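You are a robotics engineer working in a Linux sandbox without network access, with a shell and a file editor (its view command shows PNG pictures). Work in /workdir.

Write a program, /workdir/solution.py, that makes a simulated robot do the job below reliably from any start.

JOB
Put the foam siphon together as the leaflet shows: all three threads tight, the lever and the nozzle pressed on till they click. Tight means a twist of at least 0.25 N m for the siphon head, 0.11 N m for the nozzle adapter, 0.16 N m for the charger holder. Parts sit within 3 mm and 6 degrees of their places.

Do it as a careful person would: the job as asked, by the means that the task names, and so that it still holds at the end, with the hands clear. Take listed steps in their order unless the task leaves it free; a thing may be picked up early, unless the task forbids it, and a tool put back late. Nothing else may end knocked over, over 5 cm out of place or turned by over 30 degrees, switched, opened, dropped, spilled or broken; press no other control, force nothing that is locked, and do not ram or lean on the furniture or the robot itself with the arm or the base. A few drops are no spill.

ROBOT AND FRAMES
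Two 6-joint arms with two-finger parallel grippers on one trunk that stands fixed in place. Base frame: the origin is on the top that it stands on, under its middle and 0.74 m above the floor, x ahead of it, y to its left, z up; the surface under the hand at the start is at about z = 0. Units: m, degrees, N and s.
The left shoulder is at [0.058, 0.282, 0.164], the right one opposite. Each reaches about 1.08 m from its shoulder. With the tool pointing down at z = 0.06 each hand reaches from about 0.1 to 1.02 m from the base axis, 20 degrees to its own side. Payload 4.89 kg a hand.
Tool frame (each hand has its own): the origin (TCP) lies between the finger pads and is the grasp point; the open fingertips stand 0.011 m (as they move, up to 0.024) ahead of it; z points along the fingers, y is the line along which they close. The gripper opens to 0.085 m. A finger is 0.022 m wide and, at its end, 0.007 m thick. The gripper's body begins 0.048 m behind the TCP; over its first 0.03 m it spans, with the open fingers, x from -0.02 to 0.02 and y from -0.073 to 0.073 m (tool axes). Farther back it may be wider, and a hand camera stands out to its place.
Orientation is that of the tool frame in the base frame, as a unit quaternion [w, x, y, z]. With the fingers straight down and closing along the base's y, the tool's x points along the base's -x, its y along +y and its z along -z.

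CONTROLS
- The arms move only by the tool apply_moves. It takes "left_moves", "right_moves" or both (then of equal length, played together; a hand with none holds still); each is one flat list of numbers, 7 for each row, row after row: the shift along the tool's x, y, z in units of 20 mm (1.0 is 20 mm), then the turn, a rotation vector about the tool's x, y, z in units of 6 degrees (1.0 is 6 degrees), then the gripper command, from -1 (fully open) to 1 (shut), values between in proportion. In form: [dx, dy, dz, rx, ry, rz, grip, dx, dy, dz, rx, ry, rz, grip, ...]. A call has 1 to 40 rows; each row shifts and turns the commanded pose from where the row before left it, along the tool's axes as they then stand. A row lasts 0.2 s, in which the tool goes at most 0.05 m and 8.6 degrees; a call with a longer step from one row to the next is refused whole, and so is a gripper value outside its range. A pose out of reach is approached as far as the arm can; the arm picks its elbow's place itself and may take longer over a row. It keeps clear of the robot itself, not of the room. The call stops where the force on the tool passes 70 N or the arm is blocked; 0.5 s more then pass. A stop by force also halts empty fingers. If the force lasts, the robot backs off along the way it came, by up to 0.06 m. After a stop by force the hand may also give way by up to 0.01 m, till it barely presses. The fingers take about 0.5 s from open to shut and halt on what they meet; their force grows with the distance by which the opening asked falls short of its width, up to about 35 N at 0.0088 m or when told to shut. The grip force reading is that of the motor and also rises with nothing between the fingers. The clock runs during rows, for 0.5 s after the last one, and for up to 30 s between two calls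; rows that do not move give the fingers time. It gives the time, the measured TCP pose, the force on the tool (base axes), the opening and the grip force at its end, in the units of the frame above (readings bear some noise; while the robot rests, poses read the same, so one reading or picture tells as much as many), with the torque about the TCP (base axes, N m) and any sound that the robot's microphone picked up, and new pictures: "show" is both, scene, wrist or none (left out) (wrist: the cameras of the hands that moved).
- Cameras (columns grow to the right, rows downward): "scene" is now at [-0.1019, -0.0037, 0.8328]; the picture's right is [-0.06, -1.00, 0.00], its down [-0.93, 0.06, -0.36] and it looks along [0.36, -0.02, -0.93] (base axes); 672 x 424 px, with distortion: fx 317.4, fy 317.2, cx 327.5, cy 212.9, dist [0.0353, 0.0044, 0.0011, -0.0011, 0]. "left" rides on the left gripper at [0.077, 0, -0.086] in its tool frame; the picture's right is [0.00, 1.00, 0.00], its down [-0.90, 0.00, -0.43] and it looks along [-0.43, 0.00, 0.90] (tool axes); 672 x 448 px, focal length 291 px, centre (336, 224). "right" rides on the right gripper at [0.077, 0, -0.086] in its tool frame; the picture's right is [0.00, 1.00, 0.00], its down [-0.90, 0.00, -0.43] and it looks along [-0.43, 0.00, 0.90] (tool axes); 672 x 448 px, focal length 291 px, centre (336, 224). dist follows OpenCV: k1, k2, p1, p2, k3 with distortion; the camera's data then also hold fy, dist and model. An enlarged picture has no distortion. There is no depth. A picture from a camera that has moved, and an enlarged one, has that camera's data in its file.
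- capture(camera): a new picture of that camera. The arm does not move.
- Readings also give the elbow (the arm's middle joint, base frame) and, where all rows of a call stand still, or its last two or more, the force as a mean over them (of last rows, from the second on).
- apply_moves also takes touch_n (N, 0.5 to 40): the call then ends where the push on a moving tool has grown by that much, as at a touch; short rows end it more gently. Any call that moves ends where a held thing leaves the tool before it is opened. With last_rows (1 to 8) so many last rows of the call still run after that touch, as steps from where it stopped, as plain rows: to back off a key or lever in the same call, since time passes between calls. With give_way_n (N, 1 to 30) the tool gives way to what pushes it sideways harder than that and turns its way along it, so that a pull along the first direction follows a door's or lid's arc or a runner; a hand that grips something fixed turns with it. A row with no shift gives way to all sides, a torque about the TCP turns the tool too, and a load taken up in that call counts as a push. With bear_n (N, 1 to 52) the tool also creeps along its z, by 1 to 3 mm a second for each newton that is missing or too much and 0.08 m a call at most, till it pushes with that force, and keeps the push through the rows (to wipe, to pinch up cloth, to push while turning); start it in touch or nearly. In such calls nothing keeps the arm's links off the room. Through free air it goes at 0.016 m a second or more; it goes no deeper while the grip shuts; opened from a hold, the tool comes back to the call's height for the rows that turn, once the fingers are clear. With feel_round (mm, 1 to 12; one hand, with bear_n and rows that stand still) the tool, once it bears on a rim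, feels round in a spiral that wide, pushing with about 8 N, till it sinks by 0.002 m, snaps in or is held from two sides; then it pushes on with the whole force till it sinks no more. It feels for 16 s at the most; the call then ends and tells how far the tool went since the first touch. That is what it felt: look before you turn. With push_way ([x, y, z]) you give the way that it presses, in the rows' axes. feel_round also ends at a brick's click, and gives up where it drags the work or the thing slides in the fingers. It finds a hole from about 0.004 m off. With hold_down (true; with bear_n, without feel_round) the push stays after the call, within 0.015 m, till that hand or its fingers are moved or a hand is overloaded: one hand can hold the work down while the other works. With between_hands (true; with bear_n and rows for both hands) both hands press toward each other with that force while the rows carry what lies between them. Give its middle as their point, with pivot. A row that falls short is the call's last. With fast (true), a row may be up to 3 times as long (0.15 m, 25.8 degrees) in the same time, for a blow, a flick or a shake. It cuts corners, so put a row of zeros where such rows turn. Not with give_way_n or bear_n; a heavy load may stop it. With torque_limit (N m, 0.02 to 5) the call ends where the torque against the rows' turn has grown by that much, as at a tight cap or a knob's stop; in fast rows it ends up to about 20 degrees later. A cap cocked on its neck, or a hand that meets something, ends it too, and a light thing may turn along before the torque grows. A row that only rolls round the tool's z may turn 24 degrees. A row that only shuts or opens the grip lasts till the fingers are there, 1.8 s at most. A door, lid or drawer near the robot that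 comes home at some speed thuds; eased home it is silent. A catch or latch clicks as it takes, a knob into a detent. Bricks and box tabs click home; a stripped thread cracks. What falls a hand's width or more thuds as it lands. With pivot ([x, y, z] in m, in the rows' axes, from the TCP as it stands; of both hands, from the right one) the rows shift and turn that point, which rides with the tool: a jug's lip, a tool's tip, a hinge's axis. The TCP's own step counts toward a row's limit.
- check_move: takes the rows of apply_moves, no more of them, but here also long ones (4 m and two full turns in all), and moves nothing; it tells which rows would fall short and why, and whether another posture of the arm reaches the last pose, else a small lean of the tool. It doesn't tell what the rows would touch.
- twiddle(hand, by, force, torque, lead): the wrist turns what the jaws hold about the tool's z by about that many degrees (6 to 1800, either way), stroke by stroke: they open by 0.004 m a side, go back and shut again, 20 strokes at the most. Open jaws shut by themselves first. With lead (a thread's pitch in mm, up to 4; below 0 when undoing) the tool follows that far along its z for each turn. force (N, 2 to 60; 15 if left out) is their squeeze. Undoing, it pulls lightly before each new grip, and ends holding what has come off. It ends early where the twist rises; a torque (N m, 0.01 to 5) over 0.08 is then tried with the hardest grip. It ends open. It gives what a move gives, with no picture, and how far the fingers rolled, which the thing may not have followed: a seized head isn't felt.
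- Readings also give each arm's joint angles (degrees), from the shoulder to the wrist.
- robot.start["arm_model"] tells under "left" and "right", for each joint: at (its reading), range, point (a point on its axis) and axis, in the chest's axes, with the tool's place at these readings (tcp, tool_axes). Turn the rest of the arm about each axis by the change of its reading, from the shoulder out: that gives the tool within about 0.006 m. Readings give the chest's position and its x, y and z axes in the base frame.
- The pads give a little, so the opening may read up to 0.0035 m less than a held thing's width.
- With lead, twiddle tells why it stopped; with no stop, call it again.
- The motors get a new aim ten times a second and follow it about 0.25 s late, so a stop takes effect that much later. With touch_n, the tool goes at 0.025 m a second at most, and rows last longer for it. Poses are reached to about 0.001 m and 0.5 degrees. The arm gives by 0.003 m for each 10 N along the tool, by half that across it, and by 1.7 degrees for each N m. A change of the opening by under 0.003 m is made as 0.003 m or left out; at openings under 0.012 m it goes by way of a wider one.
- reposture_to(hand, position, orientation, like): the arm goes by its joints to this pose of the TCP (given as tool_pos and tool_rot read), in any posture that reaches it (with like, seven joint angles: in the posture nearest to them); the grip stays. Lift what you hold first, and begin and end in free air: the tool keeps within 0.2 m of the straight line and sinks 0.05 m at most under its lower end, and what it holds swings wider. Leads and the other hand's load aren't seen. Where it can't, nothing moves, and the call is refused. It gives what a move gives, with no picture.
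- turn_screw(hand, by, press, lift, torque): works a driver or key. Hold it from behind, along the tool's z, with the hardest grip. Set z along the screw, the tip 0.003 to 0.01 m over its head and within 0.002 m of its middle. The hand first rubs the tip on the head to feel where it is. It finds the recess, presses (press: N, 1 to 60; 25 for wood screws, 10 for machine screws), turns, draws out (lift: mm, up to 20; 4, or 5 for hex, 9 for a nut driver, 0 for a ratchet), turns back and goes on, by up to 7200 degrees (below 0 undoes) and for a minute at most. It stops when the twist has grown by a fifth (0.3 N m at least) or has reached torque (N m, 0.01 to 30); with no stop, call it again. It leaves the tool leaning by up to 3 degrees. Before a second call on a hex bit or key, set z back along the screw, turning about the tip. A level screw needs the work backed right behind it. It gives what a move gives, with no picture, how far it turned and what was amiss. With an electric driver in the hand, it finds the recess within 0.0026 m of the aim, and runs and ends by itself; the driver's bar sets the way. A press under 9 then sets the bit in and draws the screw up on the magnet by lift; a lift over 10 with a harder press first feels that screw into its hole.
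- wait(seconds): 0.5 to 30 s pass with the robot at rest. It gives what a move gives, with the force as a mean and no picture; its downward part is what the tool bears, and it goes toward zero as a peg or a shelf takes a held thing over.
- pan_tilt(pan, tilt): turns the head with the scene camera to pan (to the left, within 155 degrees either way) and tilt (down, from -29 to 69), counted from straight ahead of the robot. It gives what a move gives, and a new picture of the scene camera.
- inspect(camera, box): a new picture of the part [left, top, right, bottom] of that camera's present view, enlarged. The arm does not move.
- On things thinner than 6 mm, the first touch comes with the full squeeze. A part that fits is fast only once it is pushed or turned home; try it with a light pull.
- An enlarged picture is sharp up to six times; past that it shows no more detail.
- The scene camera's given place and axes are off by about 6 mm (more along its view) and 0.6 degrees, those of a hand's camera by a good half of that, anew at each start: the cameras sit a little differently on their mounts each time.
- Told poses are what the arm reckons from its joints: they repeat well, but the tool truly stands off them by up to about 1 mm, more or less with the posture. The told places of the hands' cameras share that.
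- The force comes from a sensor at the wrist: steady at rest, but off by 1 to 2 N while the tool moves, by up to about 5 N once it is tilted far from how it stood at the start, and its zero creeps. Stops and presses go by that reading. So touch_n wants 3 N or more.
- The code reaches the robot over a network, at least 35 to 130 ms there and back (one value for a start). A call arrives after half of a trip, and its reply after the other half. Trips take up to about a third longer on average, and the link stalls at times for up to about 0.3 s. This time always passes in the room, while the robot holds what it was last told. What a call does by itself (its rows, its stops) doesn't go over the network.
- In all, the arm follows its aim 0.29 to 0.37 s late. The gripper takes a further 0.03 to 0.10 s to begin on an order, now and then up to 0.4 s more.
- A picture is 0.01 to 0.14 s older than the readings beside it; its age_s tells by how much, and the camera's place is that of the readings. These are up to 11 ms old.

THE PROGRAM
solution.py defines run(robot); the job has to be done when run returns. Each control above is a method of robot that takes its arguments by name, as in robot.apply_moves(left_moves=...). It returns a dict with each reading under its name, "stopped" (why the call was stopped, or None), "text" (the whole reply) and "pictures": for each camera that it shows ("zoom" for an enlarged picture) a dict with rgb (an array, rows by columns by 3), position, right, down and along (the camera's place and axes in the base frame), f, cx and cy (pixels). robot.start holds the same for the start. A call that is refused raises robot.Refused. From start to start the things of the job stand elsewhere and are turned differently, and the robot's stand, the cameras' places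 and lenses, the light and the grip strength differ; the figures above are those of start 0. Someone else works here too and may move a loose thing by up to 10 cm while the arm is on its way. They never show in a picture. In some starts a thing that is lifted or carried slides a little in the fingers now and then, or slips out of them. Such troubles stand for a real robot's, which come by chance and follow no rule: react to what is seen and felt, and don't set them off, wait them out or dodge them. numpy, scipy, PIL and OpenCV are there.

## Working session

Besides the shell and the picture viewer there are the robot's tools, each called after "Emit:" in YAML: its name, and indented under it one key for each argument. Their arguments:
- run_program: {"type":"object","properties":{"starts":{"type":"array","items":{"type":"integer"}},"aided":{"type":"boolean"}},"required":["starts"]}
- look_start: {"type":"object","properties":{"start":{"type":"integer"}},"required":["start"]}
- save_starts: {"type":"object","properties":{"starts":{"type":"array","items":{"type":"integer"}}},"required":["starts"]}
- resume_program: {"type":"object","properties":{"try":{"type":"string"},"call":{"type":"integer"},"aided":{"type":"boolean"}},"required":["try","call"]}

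Start 0 reads:
clock: 0.0
left_tool_pos: [0.6198, 0.2761, 0.3027]
left_tool_rot: [0.0, 0.0, 1.0, 0.0]
left_contact_force: [0.0, 0.0, 0.0]
left_moment: [0.0, 0.0, 0.0]
left_opening: 0.0851
left_gripper_force: 0.0
left_joint angles: [1.0, 9.8, 0.0, 85.8, 95.6, 90.0, 1.0]
left_elbow: [0.1321, 0.4121, 0.5831]
right_tool_pos: [0.4993, -0.256, 0.4046]
right_tool_rot: [0.0, 0.0, 1.0, 0.0]
right_contact_force: [0.0, 0.0, 0.0]
right_moment: [0.0, 0.0, 0.0]
right_opening: 0.0851
right_gripper_force: 0.1
right_joint angles: [3.9, -5.1, 0.0, 86.4, 81.3, 90.0, 3.9]
right_elbow: [0.0221, -0.4161, 0.587]
chest position: [0.0, 0.0001, 0.1641]
chest axes: [[1.0, 0.0, 0.0], [0.0, 1.0, 0.0], [0.0, 0.0, 1.0]]
head pan, tilt: [-3.6, 68.7]
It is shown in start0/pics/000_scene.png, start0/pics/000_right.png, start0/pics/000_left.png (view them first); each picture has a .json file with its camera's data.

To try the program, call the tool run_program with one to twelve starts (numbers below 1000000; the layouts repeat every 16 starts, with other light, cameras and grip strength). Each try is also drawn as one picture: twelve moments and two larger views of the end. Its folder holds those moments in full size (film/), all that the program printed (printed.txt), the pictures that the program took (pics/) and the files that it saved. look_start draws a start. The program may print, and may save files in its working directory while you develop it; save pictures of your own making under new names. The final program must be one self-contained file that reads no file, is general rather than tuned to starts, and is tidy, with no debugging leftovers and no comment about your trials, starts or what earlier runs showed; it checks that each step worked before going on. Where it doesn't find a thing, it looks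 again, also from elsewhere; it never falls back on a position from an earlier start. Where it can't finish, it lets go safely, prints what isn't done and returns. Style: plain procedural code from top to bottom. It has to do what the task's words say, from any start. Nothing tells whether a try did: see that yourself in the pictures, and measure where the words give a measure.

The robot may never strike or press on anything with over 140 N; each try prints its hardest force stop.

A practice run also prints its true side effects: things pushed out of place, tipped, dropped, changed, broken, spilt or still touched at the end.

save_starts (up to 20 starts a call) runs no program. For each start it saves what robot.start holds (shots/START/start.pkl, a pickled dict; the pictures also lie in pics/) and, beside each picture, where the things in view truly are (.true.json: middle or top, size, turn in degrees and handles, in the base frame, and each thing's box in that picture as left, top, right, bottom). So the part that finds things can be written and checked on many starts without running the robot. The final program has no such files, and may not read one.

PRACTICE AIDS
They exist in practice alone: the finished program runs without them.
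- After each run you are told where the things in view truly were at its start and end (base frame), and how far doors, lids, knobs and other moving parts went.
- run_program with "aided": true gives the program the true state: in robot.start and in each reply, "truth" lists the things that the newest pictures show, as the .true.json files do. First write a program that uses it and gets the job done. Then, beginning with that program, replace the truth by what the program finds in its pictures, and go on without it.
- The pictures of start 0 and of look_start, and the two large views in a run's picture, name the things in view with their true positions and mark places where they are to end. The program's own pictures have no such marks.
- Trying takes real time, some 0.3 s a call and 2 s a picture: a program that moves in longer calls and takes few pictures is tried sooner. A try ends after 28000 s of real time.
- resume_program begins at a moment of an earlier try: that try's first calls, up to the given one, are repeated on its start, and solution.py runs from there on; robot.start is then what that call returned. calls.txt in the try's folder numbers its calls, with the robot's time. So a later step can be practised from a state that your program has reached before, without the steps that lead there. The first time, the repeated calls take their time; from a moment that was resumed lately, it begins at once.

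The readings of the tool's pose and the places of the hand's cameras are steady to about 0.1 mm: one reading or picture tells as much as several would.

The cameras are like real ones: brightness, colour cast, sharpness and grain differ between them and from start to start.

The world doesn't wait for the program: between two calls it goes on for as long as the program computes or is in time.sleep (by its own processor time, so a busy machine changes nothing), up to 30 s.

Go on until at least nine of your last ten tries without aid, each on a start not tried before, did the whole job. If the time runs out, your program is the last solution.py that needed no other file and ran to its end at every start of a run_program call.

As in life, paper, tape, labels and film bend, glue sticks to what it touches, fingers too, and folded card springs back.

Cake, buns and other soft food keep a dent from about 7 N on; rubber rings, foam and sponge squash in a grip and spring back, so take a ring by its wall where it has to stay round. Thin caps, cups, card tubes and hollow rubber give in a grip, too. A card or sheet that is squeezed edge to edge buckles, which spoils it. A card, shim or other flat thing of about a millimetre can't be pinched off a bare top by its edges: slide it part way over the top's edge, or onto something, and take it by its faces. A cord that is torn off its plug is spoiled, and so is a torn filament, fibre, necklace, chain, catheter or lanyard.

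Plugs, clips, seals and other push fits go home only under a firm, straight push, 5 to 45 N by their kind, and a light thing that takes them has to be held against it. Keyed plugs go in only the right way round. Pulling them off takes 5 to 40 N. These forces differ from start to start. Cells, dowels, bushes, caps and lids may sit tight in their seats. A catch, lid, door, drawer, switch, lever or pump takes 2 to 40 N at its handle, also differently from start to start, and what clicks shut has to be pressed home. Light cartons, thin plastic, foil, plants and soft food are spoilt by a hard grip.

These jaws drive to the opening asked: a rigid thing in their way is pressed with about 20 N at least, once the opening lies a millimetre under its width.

```bash
cd /workdir; ls -laR . | head -50; cat start0/pics/*.json; nproc; python3 -c "import cv2, scipy, numpy; print(cv2.__version__, scipy.__version__, numpy.__version__)"
```

```text
.:
total 16
drwxr-xr-x  4 agent agent 4096 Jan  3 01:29 .
drwxr-xr-x 22 root  root  4096 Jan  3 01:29 ..
drwxr-xr-x  2 agent agent 4096 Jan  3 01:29 pics
drwxr-xr-x  3 agent agent 4096 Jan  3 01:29 start0

./pics:
total 8
drwxr-xr-x 2 agent agent 4096 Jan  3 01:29 .
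drwxr-xr-x 4 agent agent 4096 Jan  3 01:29 ..

./start0:
total 12
drwxr-xr-x 3 agent agent 4096 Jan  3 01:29 .
drwxr-xr-x 4 agent agent 4096 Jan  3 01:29 ..
drwxr-xr-x 2 agent agent 4096 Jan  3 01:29 pics

./start0/pics:
total 1284
drwxr-xr-x 2 agent agent   4096 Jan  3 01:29 .
drwxr-xr-x 3 agent agent   4096 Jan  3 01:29 ..
-rw-r--r-- 1 agent agent    195 Jan  1  1970 000_left.json
-rw-r--r-- 1 agent agent 371803 Jan  1  1970 000_left.png
-rw-r--r-- 1 agent agent    194 Jan  1  1970 000_right.json
-rw-r--r-- 1 agent agent 457654 Jan  1  1970 000_right.png
-rw-r--r-- 1 agent agent    276 Jan  1  1970 000_scene.json
-rw-r--r-- 1 agent agent 461366 Jan  1  1970 000_scene.png
{"position": [0.5435, 0.2757, 0.3884], "right": [-0.0001, 1.0, -0.0012], "down": [0.9023, 0.0006, 0.431], "along": [0.431, -0.0011, -0.9023], "f": 290.7, "cx": 336.0, "cy": 224.0, "age_s": 0.039}{"position": [0.4227, -0.2554, 0.4915], "right": [0.0003, 1.0, -0.0007], "down": [0.9026, 0.0, 0.4306], "along": [0.4306, -0.0007, -0.9026], "f": 290.7, "cx": 336.0, "cy": 224.0, "age_s": 0.029}{"position": [-0.1019, -0.0037, 0.8328], "right": [-0.063, -0.998, 0.0], "down": [-0.9296, 0.0586, -0.364], "along": [0.3633, -0.0229, -0.9314], "f": 317.4, "cx": 327.5, "cy": 212.9, "fy": 317.2, "dist": [0.0353, 0.0044, 0.0011, -0.0011, 0], "model": "radial", "age_s": 0.046}2
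4.12.0 1.16.1 2.3.5
```

View /workdir/start0/pics/000_scene.png

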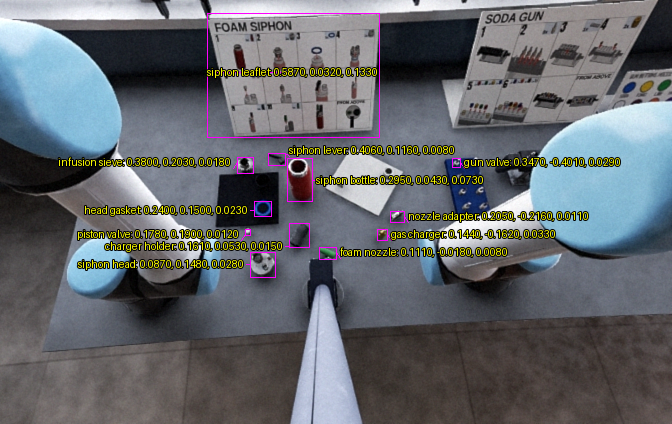

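View /workdir/start0/pics/000_right.png

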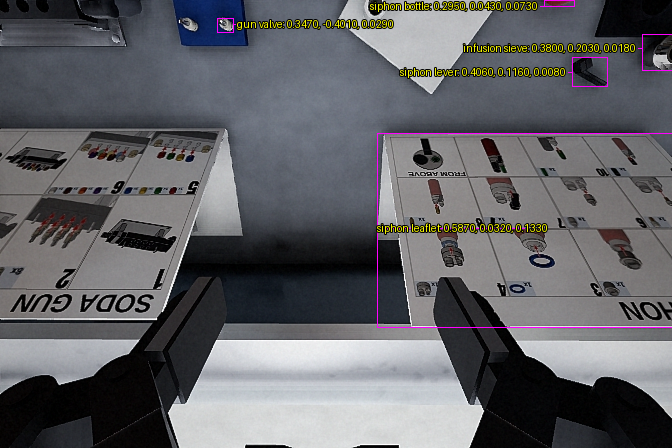

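View /workdir/start0/pics/000_left.png

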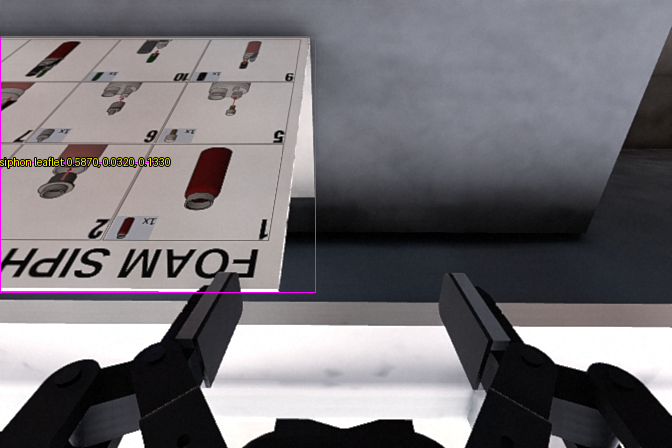

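Emit:
save_starts:
  starts: [0,1,2,3,4,5,6,7,8,9,10,11,12,13,14,15]

```text
shots/0: start.pkl, pics/000_scene.true.json, pics/000_right.true.json, pics/000_left.true.json
shots/1: start.pkl, pics/000_scene.true.json, pics/000_right.true.json, pics/000_left.true.json
shots/2: start.pkl, pics/000_scene.true.json, pics/000_right.true.json, pics/000_left.true.json
shots/3: start.pkl, pics/000_scene.true.json, pics/000_right.true.json, pics/000_left.true.json
shots/4: start.pkl, pics/000_scene.true.json, pics/000_right.true.json, pics/000_left.true.json
shots/5: start.pkl, pics/000_scene.true.json, pics/000_right.true.json, pics/000_left.true.json
shots/6: start.pkl, pics/000_scene.true.json, pics/000_right.true.json, pics/000_left.true.json
shots/7: start.pkl, pics/000_scene.true.json, pics/000_right.true.json, pics/000_left.true.json
shots/8: start.pkl, pics/000_scene.true.json, pics/000_right.true.json, pics/000_left.true.json
shots/9: start.pkl, pics/000_scene.true.json, pics/000_right.true.json, pics/000_left.true.json
shots/10: start.pkl, pics/000_scene.true.json, pics/000_right.true.json, pics/000_left.true.json
shots/11: start.pkl, pics/000_scene.true.json, pics/000_right.true.json, pics/000_left.true.json
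shots/12: start.pkl, pics/000_scene.true.json, pics/000_right.true.json, pics/000_left.true.json
shots/13: start.pkl, pics/000_scene.true.json, pics/000_right.true.json, pics/000_left.true.json
shots/14: start.pkl, pics/000_scene.true.json, pics/000_right.true.json, pics/000_left.true.json
shots/15: start.pkl, pics/000_scene.true.json, pics/000_right.true.json, pics/000_left.true.json
```

```bash
cd /workdir; cat > solution.py <<'E'
import numpy as np, pickle
def run(robot):
    print(robot.start.keys())
    print(robot.start['text'])
    print(robot.start['arm_model'])
    print(robot.start.get('truth'))
    r=robot.pan_tilt(pan=0,tilt=48)
    print(r['text'])
    r=robot.inspect(camera='scene',box=[230,60,430,260])
    print(r['text'])
E
```

```text
(no output)
```

Emit:
run_program:
  starts: [0]
  aided: true

```text
start 0: the program ran to its end; ended at 1 s after 2 calls; force stops 0; side effects: none; picture: runs/002_start0/film.png
truly, at the start (base frame, m): siphon bottle middle [0.295, 0.043, 0.073], turned -170.0 degrees; infusion sieve middle [0.38, 0.203, 0.018], turned -84.0 degrees; head gasket middle [0.24, 0.15, 0.023], turned 90.0 degrees; piston valve middle [0.178, 0.19, 0.012], turned 179.0 degrees; gas charger middle [0.144, -0.162, 0.033], turned 38.0 degrees; siphon head middle [0.087, 0.148, 0.028], turned 38.0 degrees; nozzle adapter middle [0.205, -0.216, 0.011], turned 28.0 degrees; siphon lever middle [0.406, 0.116, 0.008], turned -36.0 degrees; charger holder middle [0.161, 0.053, 0.015], turned -117.0 degrees; foam nozzle middle [0.111, -0.018, 0.008], turned 63.0 degrees; siphon leaflet middle [0.587, 0.032, 0.133], turned -90.0 degrees; gun valve middle [0.347, -0.401, 0.029], turned 90.0 degrees
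truly, at the end (base frame, m): siphon bottle middle [0.295, 0.043, 0.073], turned -170.0 degrees; infusion sieve middle [0.38, 0.203, 0.018], turned -84.0 degrees; head gasket middle [0.24, 0.15, 0.023], turned 90.0 degrees; piston valve middle [0.178, 0.19, 0.012], turned 179.0 degrees; gas charger middle [0.144, -0.162, 0.033], turned 38.0 degrees; siphon head middle [0.087, 0.148, 0.028], turned 38.0 degrees; nozzle adapter middle [0.205, -0.216, 0.011], turned 28.0 degrees; siphon lever middle [0.406, 0.116, 0.008], turned -36.0 degrees; charger holder middle [0.161, 0.053, 0.015], turned -117.0 degrees; foam nozzle middle [0.111, -0.018, 0.008], turned 63.0 degrees; siphon leaflet middle [0.587, 0.032, 0.133], turned -90.0 degrees; gun valve middle [0.347, -0.401, 0.029], turned 90.0 degrees
01, 0.0, -1.0]]}}
[{'name': 'siphon bottle', 'centre': [0.295, 0.043, 0.073], 'size': [0.058, 0.058, 0.146], 'yaw': -170.0, 'tilt': 0, 'foot_top_z': [0.0, 0.146]}, {'name': 'infusion sieve', 'centre': [0.38, 0.203, 0.018], 'size': [0.044, 0.044, 0.036], 'yaw': -84.0, 'tilt': 0, 'foot_top_z': [0.0, 0.036]}, {'name': 'head gasket', 'centre': [0.24, 0.15, 0.023], 'size': [0.044, 0.044, 0.005], 'yaw': 90.0, 'tilt': 0, 'foot_top_z': [0.02, 0.025]}, {'name': 'piston valve', 'centre': [0.178, 0.19, 0.012], 'size': [0.012, 0.012, 0.024], 'yaw': 179.0, 'tilt': 0, 'foot_top_z': [0.0, 0.024]}, {'name': 'gas charger', 'centre': [0.144, -0.162, 0.033], 'size': [0.018, 0.018, 0.065], 'yaw': 38.0, 'tilt': 0, 'foot_top_z': [0.0, 0.065]}, {'name': 'siphon head', 'centre': [0.087, 0.148, 0.028], 'size': [0.058, 0.058, 0.056], 'yaw': 38.0, 'tilt': 0, 'foot_top_z': [0.0, 0.056]}, {'name': 'nozzle adapter', 'centre': [0.205, -0.216, 0.011], 'size': [0.021, 0.021, 0.036], 'yaw': 28.0, 'tilt': 90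, 'foot_top_z': [-0.003, 0.024]}, {'name': 'siphon lever', 'centre': [0.406, 0.116, 0.008], 'size': [0.016, 0.05, 0.03], 'yaw': -36.0, 'tilt': 90, 'foot_top_z': [0.0, 0.016]}, {'name': 'charger holder', 'centre': [0.161, 0.053, 0.015], 'size': [0.03, 0.03, 0.06], 'yaw': -117.0, 'tilt': 90, 'foot_top_z': [0.0, 0.03]}, {'name': 'foam nozzle', 'centre': [0.111, -0.018, 0.008], 'size': [0.016, 0.016, 0.042], 'yaw': 63.0, 'tilt': 90, 'foot_top_z': [0.0, 0.016]}, {'name': 'siphon leaflet', 'centre': [0.587, 0.032, 0.133], 'size': [0.42, 0.193, 0.265], 'yaw': -90.0, 'tilt': 0, 'foot_top_z': [0.0, 0.265]}, {'name': 'gun valve', 'centre': [0.347, -0.401, 0.029], 'size': [0.012, 0.012, 0.042], 'yaw': 90.0, 'tilt': 0, 'foot_top_z': [0.008, 0.05]}]
clock: 1.3
left_tool_pos: [0.6198, 0.2761, 0.3026]
left_tool_rot: [0.0, 0.0, 1.0, 0.0]
left_contact_force: [0.0, -0.1, 0.1]
left_moment: [0.02, 0.0, 0.0]
left_opening: 0.0851
left_gripper_force: 0.1
left_joint angles: [1.0, 9.8, 0.0, 85.8, 95.6, 90.0, 1.0]
left_elbow: [0.1321, 0.4121, 0.5831]
right_tool_pos: [0.4993, -0.256, 0.4046]
right_tool_rot: [0.0, 0.0, 1.0, 0.0]
right_contact_force: [0.1, 0.1, 0.1]
right_moment: [-0.01, 0.01, 0.01]
right_opening: 0.0851
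right_gripper_force: 0.1
right_joint angles: [3.9, -5.1, 0.0, 86.4, 81.3, 90.0, 3.9]
right_elbow: [0.0221, -0.4161, 0.587]
chest position: [0.0, 0.0001, 0.1641]
chest axes: [[1.0, 0.0, 0.0], [0.0, 1.0, 0.0], [0.0, 0.0, 1.0]]
head pan, tilt: [-0.1, 48.0]
2.12 times; it has an f, cx and cy of its own
```

```bash
cd /workdir; ls -R runs | head -50; cat runs/002_start0/printed.txt | cut -c1-3000 | head -40; cat runs/002_start0/calls.txt; cat shots/0/pics/000_scene.true.json
```

```text
runs:
002_start0

runs/002_start0:
calls.txt
film
film.png
pics
printed.txt
solution.py

runs/002_start0/film:
00_0s.png
01_0s.png
02_0s.png
03_1s.png
04_1s.png
05_1s.png
06_1s.png
07_1s.png
08_1s.png
09_1s.png
10_1s.png
11_1s.png

runs/002_start0/pics:
000_left.json
000_left.png
000_right.json
000_right.png
000_scene.json
000_scene.png
001_scene.json
001_scene.png
002_zoom.json
002_zoom.png
dict_keys(['stopped', 'text', 'clock', 'left_tool_pos', 'left_tool_rot', 'left_contact_force', 'left_moment', 'left_opening', 'left_gripper_force', 'left_joint angles', 'left_elbow', 'right_tool_pos', 'right_tool_rot', 'right_contact_force', 'right_moment', 'right_opening', 'right_gripper_force', 'right_joint angles', 'right_elbow', 'chest position', 'chest axes', 'head pan, tilt', 'truth', 'pictures', 'arm_model'])
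clock: 0.0
left_tool_pos: [0.6198, 0.2761, 0.3027]
left_tool_rot: [0.0, 0.0, 1.0, 0.0]
left_contact_force: [0.0, 0.0, 0.0]
left_moment: [0.0, 0.0, 0.0]
left_opening: 0.0851
left_gripper_force: 0.0
left_joint angles: [1.0, 9.8, 0.0, 85.8, 95.6, 90.0, 1.0]
left_elbow: [0.1321, 0.4121, 0.5831]
right_tool_pos: [0.4993, -0.256, 0.4046]
right_tool_rot: [0.0, 0.0, 1.0, 0.0]
right_contact_force: [0.0, 0.0, 0.0]
right_moment: [0.0, 0.0, 0.0]
right_opening: 0.0851
right_gripper_force: 0.1
right_joint angles: [3.9, -5.1, 0.0, 86.4, 81.3, 90.0, 3.9]
right_elbow: [0.0221, -0.4161, 0.587]
chest position: [0.0, 0.0001, 0.1641]
chest axes: [[1.0, 0.0, 0.0], [0.0, 1.0, 0.0], [0.0, 0.0, 1.0]]
head pan, tilt: [-3.6, 68.7]
{'left': {'at': [1.01, 9.77, 0.0, 85.82, 95.62, 89.98, 1.02], 'range': [[-170.0, 170.0], [-95.0, 112.0], [0.0, 0.0], [2.0, 164.0], [-66.0, 273.0], [-170.0, 170.0], [-175.0, 175.0]], 'point': [[0.06, 0.42, 0.0], [0.0576, 0.282, 0.0], [0.0576, 0.282, 0.0], [0.132, 0.4117, 0.4189], [0.5221, 0.4049, 0.3807], [0.5198, 0.2779, 0.3807], [0.6199, 0.2761, 0.2807]], 'axis': [[0.0, 0.0, -1.0], [0.0176, 0.9998, 0.0], [0.0, 0.0, 0.0], [0.0176, 0.9998, 0.0], [-0.0176, -0.9998, 0.0], [0.9998, -0.0176, 0.0005], [-0.0005, 0.0003, 1.0]], 'slides': [False, False, False, False, False, False, False], 'tcp': [0.6199, 0.2761, 0.1387], 'tool_axes': [[-1.0, -0.0002, -0.0005], [-0.0002, 1.0, -0.0003], [0.0005, -0.0003, -1.0]]}, 'right': {'at': [3.88, -5.13, 0.0, 86.43, 81.3, 90.0, 3.89], 'range': [[-170.0, 170.0], [-95.0, 112.0], [0.0, 0.0], [2.0, 164.0], [-66.0, 273.0], [-170.0, 170.0], [-175.0, 175.0]], 'point': [[0.06, -0.42, 0.0], [0.0507, -0.2823, 0.0], [0.0507, -0.2823, 0.0], [0.0216, -0.4156, 0.4233], [0.4082, -0.3894, 0.4826], [0.3996, -0.2626, 0.4826], [0.4994, -0.2559, 0.3826]], 'axis':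 [[0.0, 0.0, 1.0], [-0.0677, 0.9977, 0.0], [0.0, 0.0, 0.0], [-0.0677, 0.9977, 0.0], [0.0677, -0.9977, 0.0], [-0.9977, -0.0677, -0.0001], [0.0001, 0.0, -1.0]], 'slides': [False, False, False, False, False, False, False], 'tcp': [0.4994, -0.2559, 0.2406], 'tool_axes': [[-1.0, 0.0001, -0.0001], [0.0001, 1.0, 0.0], [0.0001, 0.0, -1.0]]}}
[{'name': 'siphon bottle', 'centre': [0.295, 0.043, 0.073], 'size': [0.058, 0.058, 0.146], 'yaw': -170.0, 'tilt': 0, 'foot_top_z': [0.0, 0.146]}, {'name': 'infusion sieve', 'centre': [0.38, 0.203, 0.018], 'size': [0.044, 0.044, 0.036], 'yaw': -84.0, 'tilt': 0, 'foot_top_z': [0.0, 0.036]}, {'name': 'head gasket', 'centre': [0.24, 0.15, 0.023], 'size': [0.044, 0.044, 0.005], 'yaw': 90.0, 'tilt': 0, 'foot_top_z': [0.02, 0.025]}, {'name': 'piston valve', 'centre': [0.178, 0.19, 0.012], 'size': [0.012, 0.012, 0.024], 'yaw': 179.0, 'tilt': 0, 'foot_top_z': [0.0, 0.024]}, {'name': 'gas charger', 'centre': [0.144, -0.162, 0.033], 'size': [0.018, 0.018, 0.065], 'yaw': 38.0, 'tilt': 0, 'foot_top_z': [0.0, 0.065]}, {'name': 'siphon head', 'centre': [0.087, 0.148, 0.028], 'size': [0.058, 0.058, 0.056], 'yaw': 38.0, 'tilt': 0, 'foot_top_z': [0.0, 0.056]}, {'name': 'nozzle adapter', 'centre': [0.205, -0.216, 0.011], 'size': [0.021, 0.021, 0.036], 'yaw': 28.0, 'tilt': 90, 'foot_top_z': [-0.003, 0.024]}, {'name': 'siphon lever', 'centre': [0.406, 0.116, 0.008], 'size': [0.016, 0.05, 0.03], 'yaw': -36.0, 'tilt': 90, 'foot_top_z': [0.0, 0.016]}, {'name': 'charger holder', 'centre': [0.161, 0.053, 0.015], 'size': [0.03, 0.03, 0.06], 'yaw': -117.0, 'tilt': 90, 'foot_top_z': [0.0, 0.03]}, {'name': 'foam nozzle', 'centre': [0.111, -0.018, 0.008], 'size': [0.016, 0.016, 0.042], 'yaw': 63.0, 'tilt': 90, 'foot_top_z': [0.0, 0.016]}, {'name': 'siphon leaflet', 'centre':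 [0.587, 0.032, 0.133], 'size': [0.42, 0.193, 0.265], 'yaw': -90.0, 'tilt': 0, 'foot_top_z': [0.0, 0.265]}, {'name': 'gun valve', 'centre': [0.347, -0.401, 0.029], 'size': [0.012, 0.012, 0.042], 'yaw': 90.0, 'tilt': 0, 'foot_top_z': [0.008, 0.05]}]
clock: 1.3
left_tool_pos: [0.6198, 0.2761, 0.3026]
left_tool_rot: [0.0, 0.0, 1.0, 0.0]
left_contact_force: [0.0, -0.1, 0.1]
left_moment: [0.02, 0.0, 0.0]
left_opening: 0.0851
left_gripper_force: 0.1
left_joint angles: [1.0, 9.8, 0.0, 85.8, 95.6, 90.0, 1.0]
left_elbow: [0.1321, 0.4121, 0.5831]
right_tool_pos: [0.4993, -0.256, 0.4046]
right_tool_rot: [0.0, 0.0, 1.0, 0.0]
right_contact_force: [0.1, 0.1, 0.1]
right_moment: [-0.01, 0.01, 0.01]
right_opening: 0.0851
right_gripper_force: 0.1
right_joint angles: [3.9, -5.1, 0.0, 86.4, 81.3, 90.0, 3.9]
right_elbow: [0.0221, -0.4161, 0.587]
1 1.3 s pan_tilt
2 1.3 s inspect
{"time_s": 0.0, "things": [{"name": "siphon bottle", "centre": [0.295, 0.043, 0.073], "size": [0.058, 0.058, 0.146], "yaw": -170.0, "tilt": 0, "foot_top_z": [0.0, 0.146], "box": [287, 158, 312, 201]}, {"name": "infusion sieve", "centre": [0.38, 0.203, 0.018], "size": [0.044, 0.044, 0.036], "yaw": -84.0, "tilt": 0, "foot_top_z": [0.0, 0.036], "box": [237, 157, 253, 173]}, {"name": "head gasket", "centre": [0.24, 0.15, 0.023], "size": [0.044, 0.044, 0.005], "yaw": 90.0, "tilt": 0, "foot_top_z": [0.02, 0.025], "box": [254, 201, 271, 216]}, {"name": "piston valve", "centre": [0.178, 0.19, 0.012], "size": [0.012, 0.012, 0.024], "yaw": 179.0, "tilt": 0, "foot_top_z": [0.0, 0.024], "box": [245, 229, 250, 235]}, {"name": "gas charger", "centre": [0.144, -0.162, 0.033], "size": [0.018, 0.018, 0.065], "yaw": 38.0, "tilt": 0, "foot_top_z": [0.0, 0.065], "box": [377, 229, 387, 240]}, {"name": "siphon head", "centre": [0.087, 0.148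, 0.028], "size": [0.058, 0.058, 0.056], "yaw": 38.0, "tilt": 0, "foot_top_z": [0.0, 0.056], "box": [250, 252, 275, 277]}, {"name": "nozzle adapter", "centre": [0.205, -0.216, 0.011], "size": [0.021, 0.021, 0.036], "yaw": 28.0, "tilt": 90, "foot_top_z": [-0.003, 0.024], "box": [390, 211, 404, 222]}, {"name": "siphon lever", "centre": [0.406, 0.116, 0.008], "size": [0.016, 0.05, 0.03], "yaw": -36.0, "tilt": 90, "foot_top_z": [0.0, 0.016], "box": [268, 153, 285, 165]}, {"name": "charger holder", "centre": [0.161, 0.053, 0.015], "size": [0.03, 0.03, 0.06], "yaw": -117.0, "tilt": 90, "foot_top_z": [0.0, 0.03], "box": [289, 223, 309, 247]}, {"name": "foam nozzle", "centre": [0.111, -0.018, 0.008], "size": [0.016, 0.016, 0.042], "yaw": 63.0, "tilt": 90, "foot_top_z": [0.0, 0.016], "box": [319, 247, 336, 259]}, {"name": "siphon leaflet", "centre": [0.587, 0.032, 0.133], "size": [0.42, 0.193, 0.265], "yaw": -90.0, "tilt": 0, "foot_top_z": [0.0, 0.265], "box": [207, 13, 379, 137]}, {"name": "gun valve", "centre": [0.347, -0.401, 0.029], "size": [0.012, 0.012, 0.042], "yaw": 90.0, "tilt": 0, "foot_top_z": [0.008, 0.05], "box": [452, 158, 460, 167]}]}
```

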